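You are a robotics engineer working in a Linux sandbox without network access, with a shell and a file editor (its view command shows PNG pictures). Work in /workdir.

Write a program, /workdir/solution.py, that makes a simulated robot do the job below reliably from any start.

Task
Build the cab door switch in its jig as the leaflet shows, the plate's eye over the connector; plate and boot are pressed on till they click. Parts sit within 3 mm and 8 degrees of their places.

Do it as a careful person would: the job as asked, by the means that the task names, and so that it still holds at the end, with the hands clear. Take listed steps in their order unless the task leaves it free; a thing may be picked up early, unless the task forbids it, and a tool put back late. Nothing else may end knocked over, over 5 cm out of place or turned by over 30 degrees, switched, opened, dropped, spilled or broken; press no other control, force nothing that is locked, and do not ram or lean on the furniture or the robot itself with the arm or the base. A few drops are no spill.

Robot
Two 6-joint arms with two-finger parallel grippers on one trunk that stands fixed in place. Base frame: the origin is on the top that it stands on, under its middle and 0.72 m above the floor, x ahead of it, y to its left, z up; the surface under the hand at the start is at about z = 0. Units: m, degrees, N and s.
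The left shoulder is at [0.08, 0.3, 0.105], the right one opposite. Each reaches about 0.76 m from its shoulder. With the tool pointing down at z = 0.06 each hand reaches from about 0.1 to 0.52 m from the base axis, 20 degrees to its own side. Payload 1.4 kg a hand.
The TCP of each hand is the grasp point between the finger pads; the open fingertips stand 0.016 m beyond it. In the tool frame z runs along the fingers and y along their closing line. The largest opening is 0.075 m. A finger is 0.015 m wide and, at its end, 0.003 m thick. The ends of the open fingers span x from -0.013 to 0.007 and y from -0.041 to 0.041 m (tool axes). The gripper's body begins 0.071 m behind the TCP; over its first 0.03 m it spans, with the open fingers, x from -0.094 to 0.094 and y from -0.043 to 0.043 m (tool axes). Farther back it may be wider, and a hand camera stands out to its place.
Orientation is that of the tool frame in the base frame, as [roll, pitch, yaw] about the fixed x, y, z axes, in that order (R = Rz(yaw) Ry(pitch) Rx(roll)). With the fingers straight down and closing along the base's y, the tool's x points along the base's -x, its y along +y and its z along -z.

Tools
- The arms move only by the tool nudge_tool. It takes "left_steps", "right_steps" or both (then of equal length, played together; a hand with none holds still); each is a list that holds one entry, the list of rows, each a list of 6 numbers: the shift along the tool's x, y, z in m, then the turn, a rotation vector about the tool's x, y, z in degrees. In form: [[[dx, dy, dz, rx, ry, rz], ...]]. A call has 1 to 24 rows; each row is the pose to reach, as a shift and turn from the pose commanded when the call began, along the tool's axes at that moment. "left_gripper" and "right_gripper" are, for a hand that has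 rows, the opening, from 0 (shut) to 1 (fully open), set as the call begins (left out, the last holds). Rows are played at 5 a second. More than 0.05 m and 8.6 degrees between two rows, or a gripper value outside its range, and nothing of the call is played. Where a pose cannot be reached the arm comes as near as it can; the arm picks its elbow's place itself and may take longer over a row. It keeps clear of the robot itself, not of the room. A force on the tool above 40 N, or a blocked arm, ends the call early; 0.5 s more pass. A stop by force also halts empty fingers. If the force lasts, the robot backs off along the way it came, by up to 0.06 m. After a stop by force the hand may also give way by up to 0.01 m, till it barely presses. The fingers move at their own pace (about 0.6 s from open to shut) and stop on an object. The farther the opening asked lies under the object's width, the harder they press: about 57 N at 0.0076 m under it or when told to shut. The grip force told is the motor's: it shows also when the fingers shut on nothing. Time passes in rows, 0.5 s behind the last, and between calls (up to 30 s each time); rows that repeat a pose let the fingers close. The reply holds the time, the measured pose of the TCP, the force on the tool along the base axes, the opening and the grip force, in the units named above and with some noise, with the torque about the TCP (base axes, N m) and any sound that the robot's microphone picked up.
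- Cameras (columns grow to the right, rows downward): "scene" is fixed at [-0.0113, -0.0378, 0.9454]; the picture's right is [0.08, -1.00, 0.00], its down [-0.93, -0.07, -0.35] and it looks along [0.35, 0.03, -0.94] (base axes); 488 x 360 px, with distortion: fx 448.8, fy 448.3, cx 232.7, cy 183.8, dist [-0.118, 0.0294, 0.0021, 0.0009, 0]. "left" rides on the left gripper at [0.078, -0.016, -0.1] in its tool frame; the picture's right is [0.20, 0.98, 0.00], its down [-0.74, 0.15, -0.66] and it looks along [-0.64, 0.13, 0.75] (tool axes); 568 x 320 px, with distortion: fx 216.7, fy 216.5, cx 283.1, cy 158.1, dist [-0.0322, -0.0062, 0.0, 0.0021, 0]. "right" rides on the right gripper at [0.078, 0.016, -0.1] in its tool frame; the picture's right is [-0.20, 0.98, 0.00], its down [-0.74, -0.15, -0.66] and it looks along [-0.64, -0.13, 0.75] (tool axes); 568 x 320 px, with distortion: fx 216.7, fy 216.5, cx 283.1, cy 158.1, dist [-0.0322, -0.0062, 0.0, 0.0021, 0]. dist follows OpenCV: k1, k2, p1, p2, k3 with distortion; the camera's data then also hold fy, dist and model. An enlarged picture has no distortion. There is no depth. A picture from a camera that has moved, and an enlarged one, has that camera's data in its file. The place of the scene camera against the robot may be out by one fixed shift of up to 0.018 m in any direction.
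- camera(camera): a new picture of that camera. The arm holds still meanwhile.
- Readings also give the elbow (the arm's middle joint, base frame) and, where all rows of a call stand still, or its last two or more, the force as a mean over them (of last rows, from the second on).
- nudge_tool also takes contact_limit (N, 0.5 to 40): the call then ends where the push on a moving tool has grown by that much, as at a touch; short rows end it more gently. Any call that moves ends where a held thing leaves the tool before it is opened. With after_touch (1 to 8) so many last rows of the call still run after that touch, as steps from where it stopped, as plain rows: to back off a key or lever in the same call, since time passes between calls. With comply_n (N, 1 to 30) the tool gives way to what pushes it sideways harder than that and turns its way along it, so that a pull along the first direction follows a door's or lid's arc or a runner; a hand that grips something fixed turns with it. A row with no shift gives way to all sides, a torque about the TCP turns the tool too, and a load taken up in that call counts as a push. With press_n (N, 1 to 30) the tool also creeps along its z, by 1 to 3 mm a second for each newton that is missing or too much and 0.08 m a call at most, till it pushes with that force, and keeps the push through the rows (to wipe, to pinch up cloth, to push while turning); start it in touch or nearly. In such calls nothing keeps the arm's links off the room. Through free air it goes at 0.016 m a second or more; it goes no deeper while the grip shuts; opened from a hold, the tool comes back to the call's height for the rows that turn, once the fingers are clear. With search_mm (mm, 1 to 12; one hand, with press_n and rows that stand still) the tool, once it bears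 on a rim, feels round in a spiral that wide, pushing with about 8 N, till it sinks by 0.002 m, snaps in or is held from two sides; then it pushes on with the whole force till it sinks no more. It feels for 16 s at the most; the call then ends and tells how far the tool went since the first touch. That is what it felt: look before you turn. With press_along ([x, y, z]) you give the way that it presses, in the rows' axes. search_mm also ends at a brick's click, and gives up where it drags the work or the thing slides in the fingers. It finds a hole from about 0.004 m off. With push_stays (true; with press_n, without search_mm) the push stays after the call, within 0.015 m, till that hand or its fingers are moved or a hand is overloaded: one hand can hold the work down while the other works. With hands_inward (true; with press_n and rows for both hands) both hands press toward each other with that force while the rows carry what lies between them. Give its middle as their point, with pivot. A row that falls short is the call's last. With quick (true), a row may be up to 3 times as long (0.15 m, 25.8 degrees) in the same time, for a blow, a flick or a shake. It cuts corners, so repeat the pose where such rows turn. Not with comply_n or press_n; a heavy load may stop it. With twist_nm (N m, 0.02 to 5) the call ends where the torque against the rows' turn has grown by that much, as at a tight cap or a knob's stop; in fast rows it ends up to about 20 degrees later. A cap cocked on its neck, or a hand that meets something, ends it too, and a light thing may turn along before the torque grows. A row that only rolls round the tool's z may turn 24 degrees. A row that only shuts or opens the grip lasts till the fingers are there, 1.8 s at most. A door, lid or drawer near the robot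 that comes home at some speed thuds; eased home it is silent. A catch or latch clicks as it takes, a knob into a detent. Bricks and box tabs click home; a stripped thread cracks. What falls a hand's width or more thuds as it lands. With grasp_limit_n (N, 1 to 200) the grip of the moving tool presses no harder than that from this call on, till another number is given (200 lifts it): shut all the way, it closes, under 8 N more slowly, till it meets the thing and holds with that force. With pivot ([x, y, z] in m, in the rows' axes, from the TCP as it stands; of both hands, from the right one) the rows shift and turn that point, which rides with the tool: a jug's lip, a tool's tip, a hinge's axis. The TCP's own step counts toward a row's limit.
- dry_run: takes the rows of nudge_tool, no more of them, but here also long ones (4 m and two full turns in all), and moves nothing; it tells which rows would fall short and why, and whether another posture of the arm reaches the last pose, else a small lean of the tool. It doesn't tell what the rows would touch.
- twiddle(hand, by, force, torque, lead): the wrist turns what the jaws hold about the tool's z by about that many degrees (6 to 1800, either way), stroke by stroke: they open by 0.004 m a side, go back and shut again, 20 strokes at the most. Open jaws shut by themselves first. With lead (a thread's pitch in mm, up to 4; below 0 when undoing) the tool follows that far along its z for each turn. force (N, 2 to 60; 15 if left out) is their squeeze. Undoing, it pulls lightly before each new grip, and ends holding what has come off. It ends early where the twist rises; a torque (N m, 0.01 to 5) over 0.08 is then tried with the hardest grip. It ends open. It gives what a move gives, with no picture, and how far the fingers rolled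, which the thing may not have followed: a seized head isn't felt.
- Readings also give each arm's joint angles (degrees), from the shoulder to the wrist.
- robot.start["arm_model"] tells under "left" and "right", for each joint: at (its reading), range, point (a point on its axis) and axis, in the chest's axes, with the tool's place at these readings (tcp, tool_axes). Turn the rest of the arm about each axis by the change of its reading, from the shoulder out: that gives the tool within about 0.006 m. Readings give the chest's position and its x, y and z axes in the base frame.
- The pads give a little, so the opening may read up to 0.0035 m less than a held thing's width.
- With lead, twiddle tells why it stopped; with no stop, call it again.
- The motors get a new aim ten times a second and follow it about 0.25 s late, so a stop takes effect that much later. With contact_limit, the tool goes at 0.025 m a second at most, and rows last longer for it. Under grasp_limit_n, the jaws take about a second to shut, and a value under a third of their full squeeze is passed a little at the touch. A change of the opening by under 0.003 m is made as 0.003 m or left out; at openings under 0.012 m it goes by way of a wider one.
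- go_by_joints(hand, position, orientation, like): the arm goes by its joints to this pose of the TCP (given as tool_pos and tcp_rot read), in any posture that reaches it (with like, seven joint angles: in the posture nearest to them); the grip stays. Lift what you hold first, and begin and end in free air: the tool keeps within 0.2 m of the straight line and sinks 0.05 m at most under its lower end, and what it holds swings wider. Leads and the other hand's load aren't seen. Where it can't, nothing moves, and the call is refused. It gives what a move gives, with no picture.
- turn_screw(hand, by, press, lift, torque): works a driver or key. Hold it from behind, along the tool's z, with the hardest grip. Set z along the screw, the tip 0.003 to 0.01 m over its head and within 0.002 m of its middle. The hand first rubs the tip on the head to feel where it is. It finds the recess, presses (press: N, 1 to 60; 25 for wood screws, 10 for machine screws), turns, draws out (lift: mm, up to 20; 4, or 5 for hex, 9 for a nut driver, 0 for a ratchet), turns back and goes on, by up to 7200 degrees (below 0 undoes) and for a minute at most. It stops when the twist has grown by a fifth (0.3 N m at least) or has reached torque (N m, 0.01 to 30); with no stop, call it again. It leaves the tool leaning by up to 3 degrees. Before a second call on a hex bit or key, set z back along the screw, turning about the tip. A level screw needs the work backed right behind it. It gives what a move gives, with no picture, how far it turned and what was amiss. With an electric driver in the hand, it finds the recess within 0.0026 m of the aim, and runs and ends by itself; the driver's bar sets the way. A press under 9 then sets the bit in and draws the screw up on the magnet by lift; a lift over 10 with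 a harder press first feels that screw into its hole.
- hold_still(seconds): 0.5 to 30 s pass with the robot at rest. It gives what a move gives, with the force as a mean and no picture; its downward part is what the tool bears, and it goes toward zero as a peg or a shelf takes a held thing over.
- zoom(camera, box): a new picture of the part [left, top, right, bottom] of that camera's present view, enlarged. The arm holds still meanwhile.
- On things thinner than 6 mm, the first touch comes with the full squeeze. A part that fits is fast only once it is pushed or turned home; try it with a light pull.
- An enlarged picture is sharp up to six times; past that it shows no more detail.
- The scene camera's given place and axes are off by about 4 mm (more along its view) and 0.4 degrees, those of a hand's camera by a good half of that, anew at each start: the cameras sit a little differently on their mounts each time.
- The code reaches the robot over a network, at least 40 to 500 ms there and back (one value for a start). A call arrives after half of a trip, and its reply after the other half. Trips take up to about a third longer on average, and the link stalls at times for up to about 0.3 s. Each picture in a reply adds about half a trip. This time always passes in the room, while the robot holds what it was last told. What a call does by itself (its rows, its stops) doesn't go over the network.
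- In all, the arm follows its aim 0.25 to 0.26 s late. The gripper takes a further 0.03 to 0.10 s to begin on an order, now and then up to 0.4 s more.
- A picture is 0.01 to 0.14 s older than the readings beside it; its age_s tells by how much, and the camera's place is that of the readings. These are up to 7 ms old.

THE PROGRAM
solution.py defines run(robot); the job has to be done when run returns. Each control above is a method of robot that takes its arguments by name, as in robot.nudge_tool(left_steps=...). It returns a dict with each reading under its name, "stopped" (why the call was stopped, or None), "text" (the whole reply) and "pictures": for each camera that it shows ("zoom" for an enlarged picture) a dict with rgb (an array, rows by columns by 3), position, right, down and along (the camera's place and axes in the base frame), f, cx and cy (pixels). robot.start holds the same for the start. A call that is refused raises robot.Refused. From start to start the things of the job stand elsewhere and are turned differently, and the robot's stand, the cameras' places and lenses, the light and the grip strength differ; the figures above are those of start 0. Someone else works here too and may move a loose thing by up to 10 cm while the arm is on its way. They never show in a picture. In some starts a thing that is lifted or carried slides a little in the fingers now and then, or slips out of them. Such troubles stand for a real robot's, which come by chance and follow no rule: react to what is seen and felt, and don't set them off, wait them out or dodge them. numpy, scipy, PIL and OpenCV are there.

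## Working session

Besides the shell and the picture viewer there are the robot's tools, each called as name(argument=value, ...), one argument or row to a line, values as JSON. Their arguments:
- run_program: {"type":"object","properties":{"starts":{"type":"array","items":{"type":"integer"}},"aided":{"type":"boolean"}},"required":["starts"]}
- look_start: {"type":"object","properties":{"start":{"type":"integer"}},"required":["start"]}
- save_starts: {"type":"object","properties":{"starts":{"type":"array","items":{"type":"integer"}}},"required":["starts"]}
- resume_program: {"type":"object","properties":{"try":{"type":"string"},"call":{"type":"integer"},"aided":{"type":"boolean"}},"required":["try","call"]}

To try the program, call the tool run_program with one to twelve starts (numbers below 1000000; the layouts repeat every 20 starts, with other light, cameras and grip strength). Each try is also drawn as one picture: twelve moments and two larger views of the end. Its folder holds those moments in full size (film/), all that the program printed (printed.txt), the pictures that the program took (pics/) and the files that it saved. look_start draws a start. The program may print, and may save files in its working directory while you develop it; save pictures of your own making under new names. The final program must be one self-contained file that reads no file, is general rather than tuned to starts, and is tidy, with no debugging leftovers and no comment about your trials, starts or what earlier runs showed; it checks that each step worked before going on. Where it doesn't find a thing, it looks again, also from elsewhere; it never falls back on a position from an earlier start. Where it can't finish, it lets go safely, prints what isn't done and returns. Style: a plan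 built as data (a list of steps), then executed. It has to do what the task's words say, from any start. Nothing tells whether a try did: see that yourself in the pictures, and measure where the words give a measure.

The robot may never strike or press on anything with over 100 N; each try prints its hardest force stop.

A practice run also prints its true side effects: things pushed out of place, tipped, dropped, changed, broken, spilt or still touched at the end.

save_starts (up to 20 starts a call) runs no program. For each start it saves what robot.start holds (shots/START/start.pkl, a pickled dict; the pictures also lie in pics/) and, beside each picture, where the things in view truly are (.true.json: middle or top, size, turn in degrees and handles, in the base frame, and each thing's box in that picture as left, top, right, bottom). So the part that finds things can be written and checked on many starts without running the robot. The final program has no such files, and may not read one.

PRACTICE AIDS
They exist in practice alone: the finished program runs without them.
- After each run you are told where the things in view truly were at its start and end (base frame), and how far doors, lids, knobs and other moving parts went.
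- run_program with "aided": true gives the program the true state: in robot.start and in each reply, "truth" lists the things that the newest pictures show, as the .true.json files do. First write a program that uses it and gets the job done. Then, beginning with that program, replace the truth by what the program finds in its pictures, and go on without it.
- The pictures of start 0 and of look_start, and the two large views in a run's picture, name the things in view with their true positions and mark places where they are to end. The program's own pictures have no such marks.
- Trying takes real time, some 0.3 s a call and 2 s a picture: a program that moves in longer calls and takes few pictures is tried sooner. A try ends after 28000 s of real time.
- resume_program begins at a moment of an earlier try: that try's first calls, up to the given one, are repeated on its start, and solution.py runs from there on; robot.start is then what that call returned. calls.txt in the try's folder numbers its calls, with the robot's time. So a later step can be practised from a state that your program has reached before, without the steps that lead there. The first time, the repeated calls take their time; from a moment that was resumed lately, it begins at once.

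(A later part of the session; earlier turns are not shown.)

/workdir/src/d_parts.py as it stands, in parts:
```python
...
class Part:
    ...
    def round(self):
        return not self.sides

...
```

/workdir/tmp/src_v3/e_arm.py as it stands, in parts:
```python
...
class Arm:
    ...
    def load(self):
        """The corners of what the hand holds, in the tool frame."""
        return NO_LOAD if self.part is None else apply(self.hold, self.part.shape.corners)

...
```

```bash
cd /workdir; sed -n 1,290p src/h_job.py
```

```text
# ---------------------------------------------------------------- picking up and putting in

PITCHES = np.array([0, -12, 12, -22, 25, -29, 33, 40, 45]) * DEG
REGRASP = 3.0   # the cost of laying a part down and taking it anew
RIM = np.array([(x, y, 15) for x, y in rectangle((-36, 40), (-30, 30))]) * MM


@dataclass
class Grasp:
    place: np.ndarray     # the part on the bench
    tool: np.ndarray
    point: np.ndarray     # where the fingers take the part, in its own frame
    width: float          # of the part between the pads
    cost: float
    firm: bool = True     # whether the part may be put in with this grasp
    arm: Arm = None
    opening: float = 0.075

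    def above(self, part):
        """The pose from which the fingers go straight in."""
        return self.tool @ pose((apply(inv(self.tool) @ self.place, part.shape.corners)[:, 2].min() - TIP - 0.012) * Z)


def spins(part, count):
    return [pose(R=turn(2 * np.pi * k / count * Z)) for k in range(count if part.round else 1)]


def facing(part, T, like):
    return with_spin(T, like) if part.round else T


def pinch(part, place, side, pitch):
    """The grasp that closes along a direction, as deep as the ground under the part allows."""
    down = unit(side * side[2] - Z)
    R = axes_along(down, side) @ turn(-pitch * Y)
    tool = pose(apply(place, part.grip * Z) - 0.011 * R[:, 2], R)
    spare = apply(tool, hand_points(round(part.width / MM)))[:16, 2].min() - apply(place, part.shape.corners)[:, 2].min() - 0.001
    cost = (pitch / (40 * DEG)) ** 2 + (5 * side[2] ** 2 if part.round else 0)
    return Grasp(place, shifted(tool, max(-spare, 0) / down[2] * down), part.grip * Z, part.width, cost)


def collar_pinches(place):
    """The ways to lift a hemmed-in plate by its low collar, with the fingertips standing on the plate."""
    for heading, pitch, roll in itertools.product(range(0, 360, 10), (0, -12, 12, -24, 24, -32), (0, -3, 3, -6, 6)):
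        R = hand_axes(heading * DEG, pitch * DEG, roll * DEG)
        tool = pose(-R @ [np.interp(pitch, (-24, 0, 24), (-0.006, 0, 0.004)), 0, TIP], R)
        tool = shifted(tool, (0.0025 - apply(tool, hand_points(21))[:16, 2].min()) * Z)
        yield Grasp(place, place @ tool, 0.004 * Z, 0.018, REGRASP + 1 + (pitch / 50) ** 2 + (roll / 6) ** 2, firm=False)


def grips(part, place):
    """The ways to take a part as it lies."""
    ends = [place, place @ pose(2 * part.shape.middle, turn(np.pi * X))] if part is SPRING else [place]
    for pitch, T in itertools.product(PITCHES, ends):
        axis = T[:3, 2]
        if not part.round:
            sides = [T[:3, :3] @ side * way for side in part.sides for way in (1, -1)]
        elif abs(axis[2]) < 0.7:
            sides = [turn(roll * DEG * axis) @ unit(np.cross(axis, Z)) * way for way in (1, -1) for roll in (0, -22, 22)]
        else:
            axis = np.sign(axis[2]) * Z
            sides = [hand_axes(heading * DEG)[:, 1] for heading in range(0, 360, 15) if axis[2] > 0 or part is not SPRING]
        for side in sides:
            if abs(side[2]) < 0.5:
                yield pinch(part, pose(T[:3, 3], axes_along(axis, side)) if part.round else T, side, pitch)
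    if part is PLATE and place[2, 2] > 0.8:
        yield from collar_pinches(place)


def releases(part, hold):
    """The ways to let a held part go on the bench: a cost, the pose that it settles in, and the hand's pose.

    Where the hand cannot lay the part flat, it may stand it on an edge from which it tips the right way.
    """
    corners, hand = part.shape.corners, hand_points(round(part.width / MM) + 12)
    for rest, spin, way in itertools.product(part.rests, spins(part, 2), (1, -1)):
        place = part.resting([rest])[0] @ spin
        side = way * (place @ inv(hold))[:3, 1]
        for tilt in np.arange(0, 80 if abs(side[2]) < 0.3 else 0, 3) * DEG:
            T = pose(R=turn(tilt * side)) @ place
            edge = corners[apply(T, corners)[:, 2].argmin()]
            T = shifted(T, apply(place, edge) * [1, 1, 0] - apply(T, edge))
            lever, tool = T[:3, :3] @ (part.shape.middle - edge), T @ inv(hold)
            if tilt > 0 and lever @ np.cross(Z, side) < 0.22 * lever[2]:
                break
            heights, pitch = apply(tool, hand)[:, 2], angle(tool[:3, 2], -Z)
            if heights[:32].min() > -0.002 and heights[32:].min() > 0.004 and pitch < 66 * DEG:
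                quarters = round(angle(place[:3, 2], Z) / (np.pi / 2))
                yield REGRASP * (1 + quarters) + tilt / (80 * DEG) + (pitch / (70 * DEG)) ** 2, place, tool
                break


class Job(Bench):
    """Builds the switch."""

    def __init__(self, robot):
        super().__init__(robot)
        self.clicked = set()
        self.known_prospects = {}
        self.trail = np.zeros(3)   # where the part now wanted was last known to be
        self.aside = 1

    def seat(self, part, height):
        return shifted(self.jig @ (POCKET if part is HOUSING else self.built[HOUSING]), height * Z)

    def blockers(self, but=None):
        return [(shape, T, 0.5 * MM) for shape, T in self.things(but)] + [arm.blocker() for arm in self.arms]

    # Choosing how to take a part

    def placing(self, arm, part, hold):
        """The cost of the best way to put in a part that is held so, and its pose as it begins to enter."""
        options = []
        for spin in spins(part, 12):
            entry = self.seat(part, part.mouth) @ spin
            tools = [shifted(entry, rise * Z) @ inv(hold) for rise in (0.015, part.release + part.spare - part.mouth)]
            options.append((sum(self.effort(arm, tool, part.width + 0.008, part) for tool in tools), entry))
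        return min(options, key=first)

    def prospects(self, arm, part, hold):
        """What it costs to put in a part that is held so, and what it costs to lay it down and take it anew."""
        key = (arm.side, part.name, *hold.round(3).ravel())
        if key not in self.known_prospects:
            self.known_prospects[key] = self.placing(arm, part, hold)[0], min([4 * REGRASP] + [way[0] for way in releases(part, hold)])
        return self.known_prospects[key]

    def grasps(self, part, place, arms):
        """The grasps within reach, those first that are easiest to take and to go on from; costs are reckoned as needed."""
        def taking(grasp):
            if self.gaps(grasp.tool, grasp.width + 0.003, [(part.shape, grasp.place)]).min() < 0:
                return np.inf
            extra, grasp.opening = min((extra + self.effort(grasp.arm, grasp.tool, grasp.width + room, part), grasp.width + room)
                                       for room, extra in ((0.018, 0), (0.01, 0.4)))
            return extra

        def going_on(grasp):
            return min(self.prospects(grasp.arm, part, inv(grasp.tool) @ grasp.place)) if grasp.firm else 0
        queue = sorted((grasp.cost + 0.3 * abs(grasp.tool[1, 3] - arm.base[1]), k, [taking, going_on], replace(grasp, arm=arm))
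                       for k, (grasp, arm) in enumerate(itertools.product(grips(part, place), arms)))
        while queue and np.isfinite(queue[0][0]):
            cost, k, terms, grasp = heapq.heappop(queue)
            if terms:
                heapq.heappush(queue, (cost + terms[0](grasp), k, terms[1:], grasp))
            else:
                yield replace(grasp, cost=cost)

    def choose(self, part, place, arms):
        """The easiest grasp; its cost is endless if there is none."""
        arm = max(arms, key=lambda arm: arm.sign * place[1, 3])
        return next(self.grasps(part, place, arms), Grasp(place, pose(place[:3, 3], hand_axes(0)), Z, part.width, np.inf, arm=arm))

    def agreed_grasp(self, part, place, arm):
        """The easiest grasp of an arm to which the robot agrees to go."""
        refused = []
        for grasp in self.grasps(part, place, [arm]):
            if not any(angle(grasp.tool[:3, 2], T[:3, 2]) + angle(grasp.tool[:3, 1], T[:3, 1]) < 14 * DEG for T in refused):
                if self.route(arm, grasp.above(part), grasp.opening, grasp.tool @ pose(0.002 * Z)):
                    return grasp
                refused.append(grasp.tool)
                arm.mishaps.append(grasp.tool)
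                if len(refused) > 15:
                    break
        raise Trouble(f"the {part.name} lies out of reach of the {arm.side} hand")

    def best_release(self, arm):
        """Where to lay the held part down so that it is easy to take again and put in; also the hand's pose there."""
        part, options = arm.part, []
        handy = (arm.carried[:3, 3] + self.jig[:3, 3]) / 2 * [1, 1, 0]
        spots = sorted(self.bare_spots(), key=lambda spot: np.linalg.norm(spot - handy))[:12:3]
        ways = distinct(part, [(-cost, place, tool) for cost, place, tool in releases(part, arm.hold)], 2)
        for (k, spot), (value, place, tool), yaw in itertools.product(enumerate(spots), ways, range(0, 360, 30)):
            at = pose(spot, turn(yaw * DEG * Z))
            if arm.joints_for(shifted(at @ tool, 0.03 * Z)) is not None:
                options.append((self.effort(arm, at @ tool, part.width + 0.012) + 0.1 * k - value, at @ place, at @ tool))
        options = sorted((option for option in options if np.isfinite(option[0])), key=first)
        if not options:
            raise Trouble(f"there is no room to lay the {part.name} down")
        best = (np.inf, *options[0][1:])
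        for cost, place, tool in options[:24]:
            if cost < best[0] - 0.5:
                best = min(best, (cost + self.choose(part, place, self.arms).cost, place, tool), key=first)
        return best

    # Picking up

    def close_look(self, arm, part, reach):
        view = arm.look_at(apply(self.loose[part], part.shape.corners), reach)
        view.blockers = self.blockers(part)
        return view

    def examine(self, part, grasp):
        """Looks at a loose part from two places near by, and gives what they show of its pose."""
        arm, heading = grasp.arm, bearing(grasp.tool[:3, 1]) - np.pi / 2
        lean = turn_vector(grasp.tool[:3, :3] @ hand_axes(heading).T)
        axes = [turn(share * lean) @ hand_axes(heading) for share in (0, 0.5, 1)]
        self.aside, views, found = -self.aside, [], []
        for aside, height, reach, least in ((0.055, 0.085, 0.022, LIKELY - 0.08), (0, 0.065, 0, LIKELY)):
            middle = apply(self.loose[part], part.shape.middle)
            self.trail = middle * [1, 1, 0]
            tools = [pose(middle + way * aside * R[:, 1] - height * R[:, 2], R) for R in axes for way in (self.aside, -self.aside)]
            self.go_and_look(arm, tools)
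            views.append(self.close_look(arm, part, 0.022 + reach))
            level = views[-1].on_level(views[-1].project(middle), 0.01)[0] * [1, 1, 0]
            cells = np.unique([level + (x, y, 0) for x, y in rectangle((-reach, reach), (-reach, reach))], axis=0)
            found += self.spot(part, views[-1], part.rests, cells)
            known = refit(part, views[-1], self.loose[part], 0.012, (-4, 0, 4))
            found.append((known[0] + 0.1, known[1].pose))
            rated = self.weighed(part, cross_check(part, views, found))
            print('  examine',part.name,[(round(float(v),2),(T[:3,3]/MM).round().tolist(),round(angle(T[:3,2],Z)/DEG),round(bearing(T[:3,0])/DEG)) for v,T in distinct(part,rated,2)])
            value, self.loose[part] = max(rated + [(0, self.loose[part])],
                                          key=lambda item: item[0] + 0.1 * alike(part, item[1], self.loose[part]))
            if value < least:
                self.let_downs.append((part, self.loose.pop(part)))
                raise Trouble(f"the {part.name} is not where it was seen")
        raised = self.fixture_gap(apply(self.loose[part], part.shape.corners)).min() < 0.006
        spread = np.array([15, 15, 12 if raised else 3, 8, 8, 10]) * STEP
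        belief = Belief(self.loose[part], np.diag(spread ** 2), views[0].camera)
        for view in views:
            self.track(part, belief, view, 0.012)
        return belief

    def track(self, part, belief, view, reach):
        """Sharpens the belief by one more view; tells whether that showed the part."""
        value, fit = refit(part, view, belief.pose, reach, (-4, 0, 4))
        before, shown = belief.pose, value > 0.3 or fit.score > 0.65
        if shown:
            fit.pose = facing(part, fit.pose, belief.pose)
            belief.add(fit, view)
            self.loose[part] = belief.pose
        print('    track',round(value,2),round(fit.score,2),(difference(belief.pose,before)/STEP).round(1))
        return shown

    def pick(self, part):
        """Takes a part up, and gives the grasp by which it did so."""
        if part not in self.loose:
            self.search(part, self.trail)
        grasp = self.choose(part, self.loose[part], self.arms)
        belief = self.examine(part, grasp)
        own, best = (self.choose(part, belief.pose, arms) for arms in ([grasp.arm], self.arms))
        if best.cost < own.cost - 1:
            grasp, belief = best, self.examine(part, best)
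        grasp = self.agreed_grasp(part, belief.pose, grasp.arm)
        print('grasp',part.name,grasp.arm.side,round(grasp.cost,2),(grasp.tool[:3,3]/MM).round(),'tilt',round(angle(grasp.tool[:3,2],-Z)/DEG),'head',round(bearing(grasp.tool[:3,1])/DEG-90))
        belief.pose = self.loose[part] = grasp.place
        grasp.arm.mishaps.append(grasp.tool)
        self.reach_for(part, grasp, belief)
        self.close_on(part, grasp)
        grasp.arm.mishaps.pop()
        return grasp

    def reach_for(self, part, grasp, belief):
        """Brings the open fingers down round the part, looking at it on the way."""
        arm, point = grasp.arm, grasp.point
        above = (inv(grasp.tool) @ grasp.above(part))[2, 3]
        self.travel(arm, grasp.above(part), grasp.opening)
        for back in (above + 0.007, above / 2, 0, 0, 0, 0, 0):
            if not self.track(part, belief, self.close_look(arm, part, 0.01), 0.007) and back < above / 2:
                raise Trouble(f"the {part.name} is no longer under the hand")
            goal = shifted(grasp.tool, apply(belief.pose, point) - apply(grasp.place, point))
            miss = difference(inv(goal) @ arm.tool, np.eye(4)) / STEP
            print('  at grasp',miss.round(1),arm.force)
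            if np.all(np.abs(miss) < [2.2, 2.0, 2.2, 4, 4, 4]):
                return
            arm.glide(goal @ pose(back * Z), contact_limit=14)
        if np.any(np.abs(miss) > [3.5, 3.5, 4, 6, 6, 6]):
            raise Trouble(f"the fingers do not get round the {part.name}")

    def close_on(self, part, grasp):
        """Shuts the fingers, which bring the part square between them, and lifts it."""
        arm = grasp.arm
        if not grasp.firm:
            arm.press(apply(self.loose[part], grasp.point), 8, 0.004)
        hold = inv(arm.tool) @ self.loose[part]
        side = unit(Y - hold[1, 2] * hold[:3, 2]) if part.round else (hold @ inv(grasp.place) @ grasp.tool)[:3, 1]
        R = turn_onto(side, Y) @ hold[:3, :3]
        hold = pose(apply(hold, grasp.point) * [1, 0, 1] - R @ grasp.point, R)
        arm.grip(0, part.squeeze)
        print('  opening',round(arm.opening/MM,1),arm.reply[arm.side+'_grasp_force'])
        if not 0.6 * grasp.width < arm.opening < grasp.width + 0.003:
            raise Trouble(f"the fingers did not close squarely on the {part.name}")
        arm.part, arm.hold, arm.span = part, hold, arm.opening
        del self.loose[part]
        self.lift(arm, 0.035)

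    # Letting go

    def let_go(self, arm):
        """Opens the fingers a little and draws them off."""
```

```bash
cd /workdir; sed -n 291,560p src/h_job.py; cat src/i_plan.py; cat dev/rec.py
```

```text
        part, arm.part = arm.part, None
        if part is not None:
            arm.grip(arm.span + 0.014)
        arm.glide(shifted(arm.tool, 0.045 * unit(Z - arm.tool[:3, 2])))

    def set_down(self, arm):
        cost, place, tool = self.best_release(arm)
        print('set down',arm.part.name,round(cost,2),(place[:3,3]/MM).round(),round(bearing(place[:3,0])/DEG),round(angle(place[:3,2],Z)/DEG),'from',round(angle((tool@arm.hold)[:3,2],Z)/DEG),'pitch',round(angle(tool[:3,2],-Z)/DEG))
        self.park(self.other(arm))
        self.travel(arm, shifted(tool, 0.02 * Z))
        arm.glide(shifted(tool, -0.002 * Z), 0.003)
        self.loose[arm.part] = place
        self.let_go(arm)

    # Seeing at the jig

    def watch(self, arm, *busy):
        """Brings the free hand's camera to look at the jig from the side, clear of the other arm and these poses of it."""
        other, options = self.other(arm), []
        balls = [other.balls(joints) for joints in (other.joints, *map(other.nearest, busy))]
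        target = self.jig[:3, 3] + 0.06 * Z
        body = np.vstack([apply(tool, hand_points(0)[hand_points(0)[:, 2] < -0.05]) for tool in (other.tool, *busy)]) - target
        for azimuth, distance, pitch in itertools.product(np.arange(50, 165, 10) * DEG, (0.28, 0.32, 0.36), (40, 28, 15)):
            R = hand_axes(np.pi + arm.sign * azimuth, pitch * DEG)
            eye = self.jig[:3, 3] + 0.05 * Z + distance * np.array([np.cos(azimuth), arm.sign * np.sin(azimuth), 0.42])
            tool = pose(eye - R @ arm.mount[:3, 3], R)
            sight = unit(eye - target)
            beside = np.linalg.norm(body - np.outer(np.maximum(body @ sight, 0), sight), axis=1).min()
            cost = 2 * distance + 0.5 * (azimuth - 105 * DEG) ** 2 + 0.01 * (40 - pitch) + 1.5 * shortfall([beside / 0.035])
            options.append((cost + self.effort(arm, tool, 0.075, others=[*balls, balls[-1] + [0, 0.02 * arm.sign, 0]], margin=0.02), tool))
        for cost, tool in sorted(options, key=first)[:6]:
            print('  watch',round(cost,2),(tool[:3,3]/MM).round(),round(angle(tool[:3,2],-Z)/DEG))
            if cost < 4 and (np.abs(difference(tool, arm.tool) / STEP).max() < 20 or self.gets_to(arm, tool, 0.075)):
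                return
        self.park(arm)

    def jig_view(self, arm, part, place):
        """A picture of the jig and a part at it, if it shows the jig; the arm's pose is put right by that."""
        view = arm.look_at(np.vstack([apply(place, part.shape.corners), apply(self.jig, RIM)]), 0.01)
        view.blockers = self.blockers(part)[1:] + [(part.shape, place, 2 * MM)]
        spread, fit = np.array([3, 3, 3, 1, 1, 1]) * STEP, Fit(self.jig)
        for reach in (0.005, 0.02):
            for start in [self.jig] + [T for _, T in scan(JIG, [view], [self.jig], slides(reach))]:
                fit = max(fit, fit_shape(JIG, [view], start, spread, (3, 2, 1.2, 0.7, 0.5), self.jig), key=lambda f: f.score)
            if fit.score > 0.6:
                break
        print('    jig',arm.side,round(fit.score,2),fit.seen,(difference(fit.pose,self.jig)/STEP).round(1))
        if fit.score < 0.45 or fit.seen < 60:
            return []
        correction = self.jig @ inv(fit.pose)
        arm.fix, view.camera = correction @ arm.fix, correction @ view.camera
        return [view]

    def fit_at_jig(self, part, views, guess, starts, spread):
        """The rating and the best fit of the part from any of the starts."""
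        for view in views:
            view.blockers = self.blockers(part)
        seen = [part.seen_in(view, guess[:3, 3]) for view in views]
        fits = [fit_shape(part.shape, seen, T, spread, (3, 2, 1.2, 0.7, 0.5)) for T in starts]
        rated = [(max([0] + [rating(part, view, fit) for view in views]), fit) for fit in fits]
        for fit in fits:
            fit.pose = facing(part, fit.pose, guess)
        value, fit = max(rated, key=lambda item: item[0] + item[1].score - 0.012 * np.linalg.norm(difference(item[1].pose, guess) / STEP))
        print('  fit',part.name,round(fit.score,2),fit.seen,[round(rating(part,view,fit),2) for view in views],(difference(fit.pose,guess)/STEP).round(1))
        return value, fit

    def measure(self, arm):
        """Finds with both cameras how the part sits in the fingers, in which it may have slid or turned."""
        part = arm.part
        views = self.jig_view(arm, part, arm.carried)
        views += self.jig_view(self.other(arm), part, arm.carried)
        for view in views:
            view.blockers = self.blockers()
        pads = arm.tool @ pose(0.011 * Z)
        poses = [pads @ pose(R=turn(a * DEG * Y)) @ inv(pads) @ arm.carried for a in range(-20, 21, 4)]
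        seen = [part.seen_in(view, pads[:3, 3]) for view in views]
        starts = [arm.carried] + [T for _, T in scan(part.shape, seen, poses, slides(0.01, pads[:3, [0, 2]].T))]
        axes = np.kron(np.eye(2), pads[:3, :3])
        spread = axes @ np.diag(1 / (np.array([2.5, 1.2, 2.5, 2, 4, 2]) * STEP) ** 2) @ axes.T
        fit = self.fit_at_jig(part, views, arm.carried, starts, spread)[1]
        if fit.score < 0.35:
            raise Trouble(f"the {part.name} cannot be made out in the fingers")
        arm.hold = inv(arm.tool) @ fit.pose

    def look_down(self, arm):
        """Brings a hand's camera to look steeply down on the jig, and the other's to look from the side."""
        heading = bearing(self.jig[:3, 3] - arm.base)
        self.go_and_look(arm, [pose(self.jig[:3, 3] + 0.115 * Z, hand_axes(heading + a * DEG)) for a in (0, -30, 30)])
        self.watch(self.other(arm))

    def locate(self, part):
        """How far a part that has been let go is from its seat, or None if the cameras do not show it there."""
        seat = self.seat(part, part.seat)
        views = [view for arm in self.arms for view in self.jig_view(arm, part, seat)]
        if part is SPRING:
            return np.zeros(6) if any(shows_spring(view, self.seat(part, 0)) for view in views) else None
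        starts = [shifted(seat, rise * MM * Z) for rise in (0, -3, 3, 6, 9)]
        value, fit = self.fit_at_jig(part, views, seat, starts, np.array([1.5, 1.5, 3, 3, 3, 3]) * STEP)
        off = difference(fit.pose, seat)
        limits = np.array([3, 3, 2.5, 4, 4, 6] if part is HOUSING else [3.5, 3.5, 3.5 if part is PLUNGER else 11, 12, 12, 9])
        return off if value > 0.36 and np.all(np.abs(off) < limits * STEP) and off[2] > -0.003 else None

    def sits(self, part, arm):
        """Tells whether a part sits in its place, looking again from above if it does not seem to."""
        off = self.locate(part)
        if off is None:
            self.look_down(arm)
            off = self.locate(part)
        print('sits',part.name,None if off is None else (off/STEP).round(1),arm.heard_click)
        self.built.pop(part, None)
        if off is None:
            self.trail = self.jig[:3, 3]
            return False
        play = off * [1, 1, 0, 0, 0, 1] if part is HOUSING else np.zeros(6)
        self.built[part] = inv(self.jig) @ moved(self.seat(part, part.seat), play)
        flush = part is PLATE and off[2] < 0.0015 and np.abs(off[3:5]).max() < 2 * DEG
        if flush or arm.heard_click and off[2] < 0.003:
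            self.clicked.add(part)
        return True

    # Putting in

    def align(self, arm, entry):
        """Brings the held part to hang where the shoulder alone will lower it into its entry."""
        measured = True
        for attempt in range(14):
            there = arm.tool_at(arm.lowered(arm.joints, entry[2, 3])) @ arm.hold
            goal = facing(arm.part, entry, there)
            miss, gap = difference(goal, there) / STEP, arm.carried[2, 3] - entry[2, 3]
            print('  miss',miss.round(1),'gap',round(gap/MM,1),measured)
            if np.linalg.norm(miss[:2]) < 0.8 + 0.07 * attempt and np.abs(miss[3:]).max() < 2 and 0.003 < gap < 0.016:
                if measured:
                    return
                self.measure(arm)
                measured = True
            else:
                joints = arm.lowered(arm.nearest(goal @ inv(arm.hold), arm.joints), entry[2, 3] + 0.009)
                swing = np.linalg.norm(arm.jacobian(arm.joints)[:2], axis=0) + 0.02
                which = np.abs(joints - arm.joints) * swing > 0.35 * MM
                arm.land(joints, which | [False, True, False, False, False, False])
                measured = False
        raise Trouble(f"the {arm.part.name} could not be lined up")

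    def lower(self, arm, entry, height):
        """Dips the part into its entry and lowers it; tells whether it got down to the height."""
        for _ in range(3):
            arm.follow(np.linspace(arm.joints, arm.lowered(arm.joints, entry[2, 3] - 0.005), 8)[1:])
            print('  dipped',(difference(arm.carried,facing(arm.part,entry,arm.carried))/STEP).round(1),arm.force)
            if arm.carried[2, 3] < entry[2, 3] - 0.0015 or arm.force[2] > 4:
                break
        goal = facing(arm.part, shifted(entry, (height - entry[2, 3]) * Z), arm.carried)
        for _ in range(2):
            if height + 0.0015 < arm.carried[2, 3] < entry[2, 3] - 0.0015:
                arm.glide(goal @ inv(arm.hold), 0.0025)
                print('  lowered',(difference(arm.carried,goal)/STEP).round(1),arm.force)
        return arm.carried[2, 3] < height + 0.0035

    def put_in(self, arm):
        part = arm.part
        entry = self.placing(arm, part, arm.hold)[1]
        self.travel(arm, shifted(entry, 0.015 * Z) @ inv(arm.hold))
        self.watch(self.other(arm), shifted(entry, (part.release - part.mouth) * Z) @ inv(arm.hold))
        for attempt in range(3):
            self.measure(arm)
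            entry = facing(part, entry, arm.carried)
            for height in np.linspace(part.release, part.release + part.spare, 5):
                tool = shifted(entry, (height - part.mouth) * Z) @ inv(arm.hold)
                if self.gaps(tool, part.width, self.things()).min() > 0.002:
                    break
            if self.effort(arm, tool, part.width) > 2 * REGRASP:
                raise Trouble(f"the {part.name} has moved too far in the fingers")
            self.align(arm, entry)
            if self.lower(arm, entry, entry[2, 3] + height - part.mouth):
                return
            arm.glide(shifted(entry, 0.012 * Z) @ inv(arm.hold))
        raise Trouble(f"the {part.name} does not go in")

    def install(self, part):
        """Takes a part, puts it in, lets go and looks whether it sits there."""
        for arm in self.arms:
            arm.heard_click = False
        if part not in self.loose and np.linalg.norm((self.trail - self.jig[:3, 3])[:2]) < 0.05:
            arm = min(self.arms, key=lambda arm: np.linalg.norm(arm.tool[:3, 3] - self.trail))
            self.look_down(arm)
            if self.sits(part, arm):
                return
        for _ in range(4):
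            grasp = self.pick(part)
            arm = grasp.arm
            straight_in, anew = self.prospects(arm, part, arm.hold)
            if grasp.firm and straight_in < min(anew, 2 * REGRASP) + 1.5:
                break
            self.set_down(arm)
        else:
            raise Trouble(f"no grasp was found with which the {part.name} can be put in")
        self.put_in(arm)
        if part.push:
            arm.press(arm.carried[:3, 3], part.push, 0.006)
        self.let_go(arm)
        if not self.sits(part, arm):
            raise Trouble(f"the {part.name} does not sit in its place")

    def press_home(self, part, opening, height):
        """Presses a part down with the fingertips, this far apart and at this height on it, till it clicks."""
        if part not in self.built:
            self.install(part)
        if part in self.clicked:
            return
        point = apply(self.seat(part, part.seat), height * Z)
        headings = range(0, 360, 15) if part.round else bearing(self.jig[:3, 0]) / DEG + np.array([0, 180])
        tools = [pose(point + TIP * Z, hand_axes(heading * DEG)) for heading in headings]
        arm, tool = min(itertools.product(self.arms, tools), key=lambda pair: self.effort(*pair, opening, part)
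                        + np.linalg.norm(difference(pair[0].tool, pair[1])[:3]))
        other = self.other(arm)
        if arm.room(arm.nearest(tool), opening, [other.balls(other.joints)])[-1] < ROOM:
            self.park(other)
        self.travel(arm, shifted(tool, (part.shape.corners[:, 2].max() - height + 0.012) * Z), opening)
        self.watch(other, tool)
        for _ in range(4):
            self.jig_view(arm, part, self.seat(part, part.seat))
            if np.linalg.norm(difference(tool, arm.tool)[:2]) < 0.0012:
                break
            arm.land(arm.nearest(pose([*tool[:2, 3], arm.tool[2, 3]], tool[:3, :3]), arm.joints))
        arm.heard_click = False
        arm.glide(tool, 0.003)
        print('  touch',(difference(arm.tool,tool)/STEP).round(1),arm.force)
        arm.press(point, 34, 0.012)
        self.let_go(arm)
        if not self.sits(part, arm) or part not in self.clicked:
            raise Trouble(f"the {part.name} has not clicked home")

    def stand_clear(self):
        for arm in self.arms:
            self.park(arm)

    def recover(self, trouble):
        """Gets both hands up and empty."""
        if isinstance(trouble, Slip):
            self.trail = trouble.place
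        for arm in self.arms:
            if arm.part is None and arm.opening < 0.04:
                arm.grip(arm.opening + 0.008)
            if arm.tool[2, 3] < 0.11:
                self.lift(arm, 0.04)
        for arm in self.arms:
            if arm.part is not None:
                self.set_down(arm)

    def unload(self):
        """Lowers whatever is still held straight down till it rests on something, and lets go."""
        for arm in self.arms:
            if arm.part is not None:
                arm.glide(shifted(arm.tool, -apply(arm.tool, arm.load)[:, 2].min() * Z), contact_limit=8)
                self.trail = arm.carried[:3, 3]
                self.let_go(arm)


# ---------------------------------------------------------------- the plan

PLAN = [
    ("find the jig", Job.find_jig),
    ("measure the arms against the jig", Job.learn_arms),
    ("find the parts", Job.find_parts),
    ("put the housing into the pocket", Job.install, HOUSING),
    ("put the spring into the bore", Job.install, SPRING),
    ("put the plunger on the spring", Job.install, PLUNGER),
    ("put the plate on, its eye over the connector", Job.install, PLATE),
    ("press the plate till it clicks", Job.press_home, PLATE, 0.023, 0.002),
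    ("put the boot on", Job.install, BOOT),
    ("press the boot till it clicks", Job.press_home, BOOT, 0.0, 0.022),
    ("take the hands away", Job.stand_clear),
]
ATTEMPTS = 10


def attempt(robot, action, *arguments):
    """Runs an action, and gives the trouble that ended it, if any."""
    try:
        action(*arguments)
    except (Trouble, robot.Refused) as trouble:
        print(f"  {trouble}")
        return trouble
    return None


def carry_out(robot, job, action, arguments):
    """Runs a step till it works, freeing the hands after each trouble; tells whether it worked."""
    for _ in range(ATTEMPTS):
        trouble = attempt(robot, action, job, *arguments)
        if trouble is None:
            return True
        for _ in range(3):
            trouble = trouble and attempt(robot, job.recover, trouble)
        attempt(robot, job.unload)
    return False


def run(robot):
    np.set_printoptions(suppress=True,linewidth=200)
    job = Job(robot)
    for index, (label, action, *arguments) in enumerate(PLAN):
        print(label, job.arms[0].reply["clock"], job.arms[1].reply["clock"])
        if not carry_out(robot, job, action, arguments):
            attempt(robot, job.stand_clear)
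            print("Not done: " + "; ".join(step[0] for step in PLAN[index:]) + ".")
            return
    print("The switch is built.")


import pickle as _pickle, traceback as _tb, time as _time
class _Rec:
    def __init__(s,robot):
        s._r=robot; s.Refused=robot.Refused; s.log=[]; s.old=[]
        if 'RESUME' in globals():
            s.old=_pickle.load(open('/workdir/runs/%s/log.pkl'%RESUME[0],'rb'))[:RESUME[1]+1]
            s.start=s._old()
        else:
            s.start=robot.start; s._add('start',{},robot.start)
    def _old(s):
        e=s.old[len(s.log)]; s.log.append(e); r=dict(e['r'])
        r['pictures']={c:{**p,'rgb':cv2.imdecode(np.frombuffer(p['png'],np.uint8),1)} for c,p in r['pictures'].items()}
        if len(s.log)==len(s.old): print('--- live from',len(s.log),r['clock'],s._r.start['clock'])
        return r
    def _add(s,name,kw,r):
        o={k:v for k,v in r.items() if k!='pictures'}
        o['pictures']={c:{**{k:v for k,v in p.items() if k!='rgb'},'png':cv2.imencode('.png',np.ascontiguousarray(p['rgb']))[1].tobytes()} for c,p in r.get('pictures',{}).items()}
        s.log.append(dict(tag=name,kw=kw,r=o))
    def __getattr__(s,name):
        def call(**kw):
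            if len(s.log)<len(s.old): return s._old()
            r=getattr(s._r,name)(**kw); s._add(name,kw,r); return r
        return call
_inner_run=run
def run(robot):
    r=_Rec(robot); t=_time.process_time()
    import io,contextlib
    buf=io.StringIO()
    try:
        with contextlib.redirect_stdout(buf): _inner_run(r)
    except Exception: print(_tb.format_exc()[-700:])
    finally:
        open('debug.txt','w').write(buf.getvalue()); ls=['','']+buf.getvalue().split('\n'); print('troubles',sum(l.startswith('  the ') or l.startswith('  no ') for l in ls),ls[-2][:60])
        _pickle.dump(r.log,open('log.pkl','wb')); print('calls',len(r.log),'pics',sum(len(e['r']['pictures']) for e in r.log),'cpu',round(_time.process_time()-t))
```

```bash
cd /workdir; grep -n -E "INJECT|examine|candidates|^  the |^put|^press|^take|^grasp|set down" runs/030_start217/debug.txt | cut -c1-220 | head -70; cat dev/jobof.py; cat tmp/r2.py; cat tmp/pi.py tmp/pp.py; cat dev/hist.py
```

```text
7:  candidates housing [(0.63, [447.0, -92.0, 1.0], 1), (0.31, [446.0, -91.0, 1.0], 0)]
8:  candidates spring [(0.92, [449.0, 213.0, -1.0], 1), (0.6, [464.0, 204.0, 6.0], 90)]
9:  candidates plunger [(0.83, [331.0, -77.0, -1.0], 1)]
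10:  candidates plate [(0.78, [218.0, 147.0, 10.0], 11), (0.12, [294.0, 3.0, 22.0], 16)]
11:  candidates boot [(0.84, [243.0, 36.0, -0.0], 3)]
12:put the housing into the pocket 68.1 86.8
13:  examine housing [(0.73, [445.0, -90.0, -0.0], 1, 109), (0.5, [446.0, -90.0, -1.0], 1, 19)]
14:  examine housing [(0.78, [445.0, -90.0, 1.0], 0, 110), (0.6, [445.0, -89.0, 36.0], 179, 110)]
17:grasp housing right 0.34 [445. -87.  39.] tilt 12 head -70
50:put the spring into the bore 190.7 172.6
51:  examine spring [(0.0, [446.0, 209.0, -2.0], 0, 4), (0.0, [462.0, 202.0, 7.0], 89, 155)]
52:  the spring is not where it was seen
53:  candidates spring [(0.67, [451.0, 209.0, -3.0], 2), (0.67, [443.0, 210.0, 7.0], 88)]
54:  examine spring [(0.87, [448.0, 207.0, -4.0], 2, -4), (0.54, [459.0, 203.0, 7.0], 89, 161)]
55:  examine spring [(0.93, [448.0, 207.0, -4.0], 2, -4), (0.38, [459.0, 203.0, 7.0], 89, 161)]
58:grasp spring left 0.03 [447. 207.  31.] tilt 0 head 0
68:  INJECTED drop of spring [396. 155.  46.]
69:  the spring has slipped out of the fingers
70:  candidates spring [(0.67, [427.0, 194.0, 5.0], 90), (0.54, [282.0, 94.0, 23.0], 1)]
71:  examine spring [(0.87, [423.0, 194.0, 3.0], 91, -144), (0.47, [431.0, 200.0, -1.0], 3, 0)]
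72:  examine spring [(0.9, [423.0, 194.0, 3.0], 91, -144), (0.38, [434.0, 200.0, -3.0], 2, 0)]
75:grasp spring left 2.12 [419. 197.  15.] tilt 39 head 35
102:put the plunger on the spring 320.1 331.4
103:  examine plunger [(0.77, [329.0, -77.0, -0.0], 0, 4), (0.27, [326.0, -92.0, 10.0], 96, -99)]
104:  examine plunger [(0.82, [329.0, -76.0, 1.0], 1, 8), (0.21, [326.0, -92.0, 10.0], 96, -99)]
107:grasp plunger right 0.16 [328. -78.  35.] tilt 12 head 45
119:  INJECTED drop of plunger [320.  33.  64.]
120:  the plunger has slipped out of the fingers
130:  candidates plunger [(0.7, [326.0, -23.0, -0.0], 1)]
131:  examine plunger []
132:  the plunger is not where it was seen
133:  candidates plunger [(0.63, [327.0, -22.0, -1.0], 1)]
134:  examine plunger []
135:  the plunger is not where it was seen
136:  candidates plunger [(0.45, [326.0, -22.0, -1.0], 1), (0.01, [320.0, -30.0, 10.0], 97)]
137:  candidates plunger []
138:  candidates plunger []
139:  candidates plunger [(0.4, [327.0, -24.0, -0.0], 1), (0.0, [356.0, -60.0, 9.0], 97)]
140:  candidates plunger [(0.29, [240.0, 192.0, 2.0], 1)]
141:  candidates plunger [(0.3, [279.0, 313.0, 1.0], 2)]
142:  candidates plunger [(0.48, [326.0, -22.0, -1.0], 1), (0.3, [279.0, 313.0, 1.0], 2)]
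143:  examine plunger []
144:  the plunger is not where it was seen
145:  candidates plunger [(0.21, [327.0, -21.0, -1.0], 1), (-0.23, [319.0, -31.0, 17.0], 97)]
146:  candidates plunger []
147:  candidates plunger []
148:  candidates plunger [(0.16, [326.0, -24.0, 0.0], 2), (0.0, [356.0, -60.0, 9.0], 97)]
149:  candidates plunger [(0.28, [240.0, 191.0, 2.0], 1)]
150:  candidates plunger [(0.31, [278.0, 313.0, 1.0], 2)]
151:  candidates plunger [(0.31, [278.0, 313.0, 1.0], 2), (0.29, [240.0, 191.0, 2.0], 1)]
152:  candidates plunger [(0.23, [327.0, -22.0, -0.0], 0), (-0.27, [318.0, -27.0, 9.0], 100)]
153:  candidates plunger []
154:  candidates plunger []
155:  candidates plunger []
156:  candidates plunger [(0.22, [327.0, -24.0, 1.0], 1), (-0.18, [323.0, -19.0, 10.0], 99)]
157:  candidates plunger []
158:  candidates plunger []
159:  candidates plunger []
160:  candidates plunger [(0.29, [327.0, -22.0, -0.0], 0), (0.24, [278.0, 313.0, 1.0], 2)]
161:  the plunger is nowhere to be seen
162:  candidates plunger [(0.22, [327.0, -21.0, -1.0], 1), (-0.15, [322.0, -28.0, 10.0], 97)]
163:  candidates plunger []
164:  candidates plunger []
165:  candidates plunger [(0.19, [326.0, -24.0, 0.0], 2), (-0.12, [342.0, -42.0, 9.0], 97)]
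166:  candidates plunger [(0.32, [241.0, 191.0, 2.0], 1)]
167:  candidates plunger [(0.27, [279.0, 312.0, 1.0], 1)]
168:  candidates plunger [(0.29, [241.0, 191.0, 2.0], 1), (0.27, [279.0, 312.0, 1.0], 1)]
169:  candidates plunger [(0.21, [327.0, -21.0, -0.0], 0), (-0.27, [318.0, -27.0, 9.0], 100)]
170:  candidates plunger []
171:  candidates plunger []
exec(open('/workdir/dev/fake.py').read())
def loadjob(name,stop):
    job=pickle.load(open(f'/workdir/tmp/job_{name}_{stop}.pkl','rb'))
    P={p.name:p for p in PARTS}
    job.loose={P[p.name]:T for p,T in job.loose.items()}; job.built={P[p.name]:T for p,T in job.built.items()}
    job.clicked={P[p.name] for p in job.clicked}; job.known_prospects={}
    job.walls[0]=(TRUNK,np.eye(4))
    return job
def setarm(job,L,i):
    for a in job.arms:
        for e in L[i::-1]:
            if a.side+'_tool_pos' in e['r']: a.take(e['r']); a.aim=a.joints; break
def viewat(job,L,i):
    setarm(job,L,i); arm=job.arms[L[i]['kw']['camera']=='left']
    v=View(pic(L[i]),arm.tool@arm.mount); v.blockers=[arm.blocker()]
    return arm,v
def P(T): return (T[:3,3]/MM).round(1),round(angle(T[:3,2],Z)/DEG),round(bearing(T[:3,0])/DEG)
exec(open('/workdir/dev/fake.py').read())
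name=sys.argv[1]; stop=int(sys.argv[2])
import io,contextlib
r=Replay(name); r.L=r.L[:stop+1]
J=[]
_init=Job.__init__
def init(s,robot): _init(s,robot); J.append(s)
Job.__init__=init
buf=io.StringIO()
try:
    with contextlib.redirect_stdout(buf): run(r)
except End as e: print(e)
job=J[0]
print(buf.getvalue()[-1500:])
def strip(job):
    for a in job.arms: a.robot=None; a.reply={k:v for k,v in a.reply.items() if k!='pictures'}
strip(job)
pickle.dump(job,open(f'/workdir/tmp/job_{name}_{stop}.pkl','wb'))
exec(open('/workdir/dev/fake.py').read())
# pi.py RUN i j k ... : pictures by call number
L=load(sys.argv[1]); idx=list(map(int,sys.argv[2:]))
cv2.imwrite('/workdir/tmp/a.png',tile([pic(L[i])['rgb'][:,:,::-1] for i in idx],3,[f"{i} {L[i]['kw']['camera']}" for i in idx]))
exec(open('/workdir/dev/fake.py').read())
# pp.py RUN t0 t1 [cols] : the pictures taken between two clock times
L=load(sys.argv[1]); t0,t1=map(float,sys.argv[2:4]); clock=0; ims=[];names=[]
for i,e in enumerate(L):
    clock=e['r'].get('clock',clock)
    if e['tag']=='zoom' and t0<=clock<=t1: ims.append(pic(e)['rgb'][:,:,::-1]); names.append(f"{i} {e['kw']['camera']} {clock}")
step=max(1,-(-len(ims)//12)); print(len(ims))
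cv2.imwrite('/workdir/tmp/a.png',tile(ims[::step],3,names[::step]))
import sys,pickle,re,numpy as np
L=pickle.load(open(f'/workdir/runs/{sys.argv[1]}/log.pkl','rb'))
N={'brown switch housing':'H','coil spring':'S','white plunger':'P','steel switch plate':'T','black rubber boot':'B'}
last={}
lo=int(sys.argv[2]) if len(sys.argv)>2 else 0; hi=int(sys.argv[3]) if len(sys.argv)>3 else 9999
for i,e in enumerate(L):
    r=e['r']; out=[]
    for t in r.get('truth',[]):
        n=N.get(t['name'])
        if not n: continue
        v=np.r_[np.array(t['centre'])*1000,t['yaw'],t['tilt']]
        if n not in last or np.abs(v-last[n])[[0,1,2,4]].max()>1.5: out.append(f"{n} {v.round(1).tolist()}"); last[n]=v
    txt=[l for l in r.get('text','').split('\n') if re.search('sound|heard|click|thud|slip|left the|stopp|block|short|sank|felt',l,re.I)]
    if (out or txt or r.get('stopped')) and lo<=i<=hi: print(i,r.get('clock',''),e['tag'],e['kw'].get('camera',''),*out,*[t[:200] for t in txt],r.get('stopped') or '')
```

```bash
cd /workdir; cat dev/fake.py; python3 dev/hist.py 030_start217 | cut -c1-200 | head -40; sed -n 118,134p runs/030_start217/debug.txt | cut -c1-200
```

```text
# kinematics-only stand-in and replay of recorded tries
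exec(open('/workdir/dev/lib.py').read())
class End(Exception): pass
class Replay:
    class Refused(Exception): pass
    def __init__(s,run,verbose=False):
        s.L=load(run); s.start=s.L[0]['r']; s.i=0; s.verbose=verbose
    def __getattr__(s,name):
        def call(**kw):
            s.i+=1
            if s.i>=len(s.L): raise End('end of log')
            e=s.L[s.i]
            if e['tag']!=name or (name=='zoom' and kw['camera']!=e['kw']['camera']): raise End(f'diverged at {s.i}: {name} vs {e["tag"]}')
            return e['r']
        return call
NAMES={'housing':'brown switch housing','spring':'coil spring','plunger':'white plunger','plate':'steel switch plate','boot':'black rubber boot'}
def true_things(L):
    D={}
    for e in L:
        for t in e['r'].get('truth',[]): D.setdefault(t['name'],t)
    return D
def mosaic(views,sc=1500):
    xs=np.arange(0.56,0.0,-1/sc); ys=np.arange(0.4,-0.4,-1/sc); P=np.stack(np.broadcast_arrays(xs[:,None],ys[None],0.0),-1)
    out=np.zeros(P.shape,np.float32); best=np.zeros(P.shape[:2])
    for v in views:
        px=v.project(P); ok=v.open_to(P.reshape(-1,3)).reshape(P.shape[:2])
        w=ok*(-unit(P-v.eye)[...,2]); im=cv2.remap(v.rgb,px.astype(np.float32),None,cv2.INTER_LINEAR)
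        out[w>best]=im[w>best]; best=np.maximum(best,w)
    return out[:,:,::-1].astype(np.uint8).copy(),lambda p:(int((0.4-p[1])*sc),int((0.56-p[0])*sc))
def refresh(b):
    for arm,q,v in b.views:
        T=arm.tool_at(q); v.camera=T@arm.mount; v.blockers=[(v.blockers[0][0],T,v.blockers[0][2])]
    return [v for _,_,v in b.views]
# overlays: record the best fit per (shape, views) while replaying
FITS=[]; KEEP=[]
_fit_shape=fit_shape
def fit_shape(shape,views,*a,**k):
    f=_fit_shape(shape,views,*a,**k)
    for v in views if KEEP else []:
        old=[e for e in FITS if e['rgb'] is v.rgb and e['shape'] is shape]
        if old and old[0]['fit'].score>=f.score: continue
        e=dict(rgb=v.rgb,shape=shape,fit=f,px=v.edges_of(shape,f.pose)[2],)
        if old: old[0].update(e)
        else: FITS.append(e)
    return f
def overlays(r,ids,sc=1.0,cols=3,gamma=0.8,out='/workdir/tmp/a.png'):
    ims=[];names=[]
    for i in ids:
        if not r.L[i]['r']['pictures']: continue
        rgb=pic(r.L[i])['rgb']; im=cv2.resize((255*(rgb[:,:,::-1]/255.)**gamma).astype(np.uint8),None,fx=sc,fy=sc,interpolation=cv2.INTER_CUBIC); nm=str(i)
        for k,e in enumerate([e for e in FITS if np.shares_memory(e['rgb'],rgb)]):
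            nm+=f" {e['fit'].score:.2f}"
            for p in e['px']: cv2.circle(im,tuple(int(round(c*16)) for c in (p+0.5)*sc-0.5),8,[(0,0,255),(255,0,255),(0,255,255),(0,255,0)][k%4],-1,cv2.LINE_AA,4)
        ims.append(im); names.append(nm)
    cv2.imwrite(out,tile(ims,cols,names))
def pics(r): return [i for i,e in enumerate(r.L) if i and e['r']['pictures']]
def replay(name,fn=None,quiet=True):
    import io,contextlib
    r=Replay(name); FITS.clear(); KEEP.append(1); buf=io.StringIO()
    try:
        with contextlib.redirect_stdout(buf if quiet else sys.stdout): (fn or run)(r)
    except End as e: print(e)
    r.out=buf.getvalue(); return r
MOVES=[]
_play=Arm.play
def play(self,aims,*a,**k):
    q0,a0=self.joints,self.aim; r=_play(self,aims,*a,**k)
    MOVES.append(dict(i=self.robot.i,side=self.side,q0=q0,a0=a0,aims=np.array(aims),q=self.joints,F=self.force,M=np.array(self.reply[self.side+'_moment']),arm=self,said=r)); return r
Arm.play=play
0 0.0 start  H [443.0, -83.0, 18.0, 110.0, 0.0] S [446.0, 207.0, 13.0, 52.0, 0.0] P [329.0, -77.0, 15.0, 20.0, 0.0] T [226.0, 161.0, 6.0, 63.0, 12.0] B [242.0, 35.0, 11.0, -25.0, 0.0] 
78 156.8 nudge_tool  H [442.0, -84.0, 47.0, 110.0, 1.0] 
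80 162.7 nudge_tool  H [347.0, 20.0, 59.0, -133.0, 6.0] 
81 167.2 nudge_tool  H [320.0, 61.0, 56.0, -90.0, 1.0] 
86 175.7 nudge_tool  H [319.0, 62.0, 48.0, -90.0, 1.0] 
89 178.7 nudge_tool  H [319.0, 63.0, 52.0, -90.0, 1.0] 
92 181.8 nudge_tool  H [318.0, 62.0, 39.0, -90.0, 0.0] 
93 183.3 nudge_tool  H [318.0, 62.0, 32.0, -90.0, 0.0] 
94 184.2 nudge_tool  H [318.0, 62.0, 30.0, -90.0, 1.0] 
131 239.7 nudge_tool  S [445.0, 207.0, 42.0, 52.0, 1.0] 
133 241.1 nudge_tool  S [444.0, 207.0, 45.0, 52.0, 1.0] 
134 242.4 nudge_tool  S [433.0, 199.0, 7.0, 126.0, 90.0] 
161 296.6 nudge_tool  S [436.0, 199.0, 7.0, -62.0, 92.0] 
163 298.9 nudge_tool  S [436.0, 199.0, 40.0, -62.0, 91.0] 
165 305.1 nudge_tool  S [375.0, 129.0, 54.0, -131.0, 64.0] 
166 310.6 nudge_tool  S [321.0, 73.0, 76.0, 152.0, 6.0] 
167 312.1 nudge_tool  S [320.0, 74.0, 69.0, 152.0, 6.0] 
173 323.3 nudge_tool  S [319.0, 70.0, 69.0, 152.0, 1.0] 
176 326.4 nudge_tool  S [318.0, 71.0, 54.0, 152.0, 3.0] 
177 327.7 nudge_tool  S [318.0, 71.0, 49.0, 152.0, 2.0] 
178 329.0 nudge_tool  S [318.0, 70.0, 31.0, 153.0, 0.0] 
205 369.4 nudge_tool  P [330.0, -76.0, 50.0, 20.0, 0.0] 
207 371.4 nudge_tool  P [326.0, -23.0, 63.0, 26.0, 0.0] 
208 372.7 nudge_tool  P [326.0, -22.0, 16.0, 26.0, 1.0] 
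  opening 11.0 11.8
  INJECTED drop of plunger [320.  33.  64.]
  the plunger has slipped out of the fingers
  watch 0.63 [278. 219. 141.] 40
    jig right 0.85 428 [ 0.5  0.9  0.2  0.3  0.2 -0.1]
    jig left 0.92 334 [-0.3  0.2 -3.6  0.7  0.6  0.2]
  fit plunger 0.2 183 [np.float64(0.0), np.float64(0.0)] [-0.1 -0.1  2.4 -1.6 -1.8  0. ]
  watch 0.63 [278. 219. 141.] 40
    jig right 0.85 421 [ 0.4  1.   0.3  0.3  0.2 -0. ]
    jig left 0.91 334 [-0.3  0.  -3.7  0.7  0.7  0.2]
  fit plunger 0.2 182 [np.float64(0.0), np.float64(0.0)] [-0.1 -0.1  2.4 -1.9 -2.2  0. ]
sits plunger None False
  candidates plunger [(0.7, [326.0, -23.0, -0.0], 1)]
  examine plunger []
  the plunger is not where it was seen
  candidates plunger [(0.63, [327.0, -22.0, -1.0], 1)]
  examine plunger []
```

```bash
cd /workdir; export OMP_NUM_THREADS=1 OPENBLAS_NUM_THREADS=1; python3 - <<'E'
import pickle
L=pickle.load(open('runs/030_start217/log.pkl','rb'))
for i in range(208,250):
    e=L[i]; r=e['r']
    print(i,e['tag'],e['kw'].get('camera',''),r.get('clock',''),[ [round(b) for b in e['kw']['box']] ] if 'box' in e['kw'] else '', r.get('right_tool_pos',''), r.get('right_tcp_rot',''))
E
```

```text
208 nudge_tool  372.7  [0.3239, 0.0203, 0.0948] [179.3, 8.2, -123.7]
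209 nudge_tool  374.6  [0.3233, 0.0209, 0.0953] [179.4, 8.2, -123.6]
210 nudge_tool  375.7  [0.3233, 0.021, 0.0954] [179.4, 8.2, -123.6]
211 dry_run     
212 nudge_tool  378.2  [0.324, 0.0207, 0.1375] [179.3, 8.4, -123.3]
213 nudge_tool  379.5  [0.324, 0.0207, 0.1376] [179.3, 8.4, -123.3]
214 dry_run     
215 nudge_tool  383.3  [0.322, 0.0522, 0.1076] [179.6, 5.5, -124.5]
216 dry_run     
217 nudge_tool  389.4  [0.3217, 0.0523, 0.1073] [179.6, 5.5, -124.5]
218 nudge_tool  390.6  [0.3217, 0.0523, 0.1073] [179.6, 5.5, -124.5]
219 zoom right  [[167, 0, 393, 127]]  
220 zoom left  [[203, 49, 332, 122]]  
221 dry_run     
222 nudge_tool  397.2  [0.3213, 0.0524, 0.107] [179.6, 5.4, -124.5]
223 nudge_tool  398.3  [0.3213, 0.0524, 0.107] [179.6, 5.4, -124.5]
224 dry_run     
225 nudge_tool  401.9  [0.3213, 0.0523, 0.1098] [179.8, 6.1, -124.6]
226 dry_run     
227 nudge_tool  408.1  [0.321, 0.0523, 0.1094] [179.8, 6.0, -124.6]
228 nudge_tool  409.2  [0.3209, 0.0524, 0.1094] [179.8, 6.0, -124.6]
229 zoom right  [[168, 0, 390, 125]]  
230 zoom left  [[202, 50, 331, 123]]  
231 dry_run     
232 nudge_tool  416.0  [0.22, -0.3301, 0.1354] [178.9, -3.2, -179.2]
233 dry_run     
234 nudge_tool  420.3  [0.2199, -0.33, 0.1353] [178.9, -3.2, -179.2]
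235 zoom left  [[23, 0, 307, 160]]  
236 zoom left  [[261, 0, 545, 160]]  
237 dry_run     
238 nudge_tool  427.1  [0.2197, -0.3299, 0.1351] [178.9, -3.2, -179.1]
239 zoom left  [[118, 75, 316, 186]]  
240 dry_run     
241 nudge_tool  430.5  [0.2197, -0.3299, 0.135] [178.9, -3.3, -179.1]
242 dry_run     
243 nudge_tool  435.5  [0.2196, -0.3298, 0.1349] [178.9, -3.3, -179.1]
244 dry_run     
245 nudge_tool  441.3  [0.2569, -0.0713, 0.1411] [177.3, -1.4, -89.2]
246 nudge_tool  443.2  [0.2569, -0.0693, 0.136] [177.7, -2.2, -89.5]
247 zoom right  [[23, 0, 307, 160]]  
248 zoom right  [[261, 0, 545, 160]]  
249 dry_run     
```

```bash
cd /workdir; export OMP_NUM_THREADS=1 OPENBLAS_NUM_THREADS=1; python3 tmp/pi.py 030_start217 235 236 239 247 248 252 219 220 2>&1 | tail -2; python3 - <<'E'
import pickle
L=pickle.load(open('runs/030_start217/log.pkl','rb'))
for i in range(231,256):
    e=L[i]; r=e['r']
    print(i,e['tag'],e['kw'].get('camera',''),r.get('clock',''),[ [round(b) for b in e['kw']['box']] ] if 'box' in e['kw'] else '', r.get('left_tool_pos',''), r.get('left_tcp_rot',''))
E
```

```text
                       ~~~~~~~~~~~~~~~~~~~~~~~~~~~~~~~~~^^^
IndexError: list index out of range
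231 dry_run     
232 nudge_tool  416.0  [0.2858, 0.2137, 0.1365] [-179.2, 39.7, 104.6]
233 dry_run     
234 nudge_tool  420.3  [0.2624, 0.0695, 0.1341] [-175.3, -2.7, 82.5]
235 zoom left  [[23, 0, 307, 160]]  
236 zoom left  [[261, 0, 545, 160]]  
237 dry_run     
238 nudge_tool  427.1  [0.3344, 0.0677, 0.1022] [-177.2, -4.6, 127.7]
239 zoom left  [[118, 75, 316, 186]]  
240 dry_run     
241 nudge_tool  430.5  [0.3335, 0.0686, 0.1385] [-178.1, 0.3, 127.7]
242 dry_run     
243 nudge_tool  435.5  [0.2221, 0.3291, 0.1362] [-176.5, -4.7, 172.9]
244 dry_run     
245 nudge_tool  441.3  [0.2219, 0.329, 0.1361] [-176.6, -4.8, 172.8]
246 nudge_tool  443.2  [0.2219, 0.329, 0.1361] [-176.6, -4.8, 172.8]
247 zoom right  [[23, 0, 307, 160]]  
248 zoom right  [[261, 0, 545, 160]]  
249 dry_run     
250 nudge_tool  450.4  [0.2218, 0.3289, 0.136] [-176.5, -4.8, 172.8]
251 nudge_tool  452.4  [0.2218, 0.329, 0.136] [-176.5, -4.8, 172.8]
252 dry_run     
253 nudge_tool  457.8  [0.3344, 0.0676, 0.1026] [-177.1, -4.2, 127.3]
254 zoom left  [[120, 74, 317, 185]]  
255 dry_run     
```

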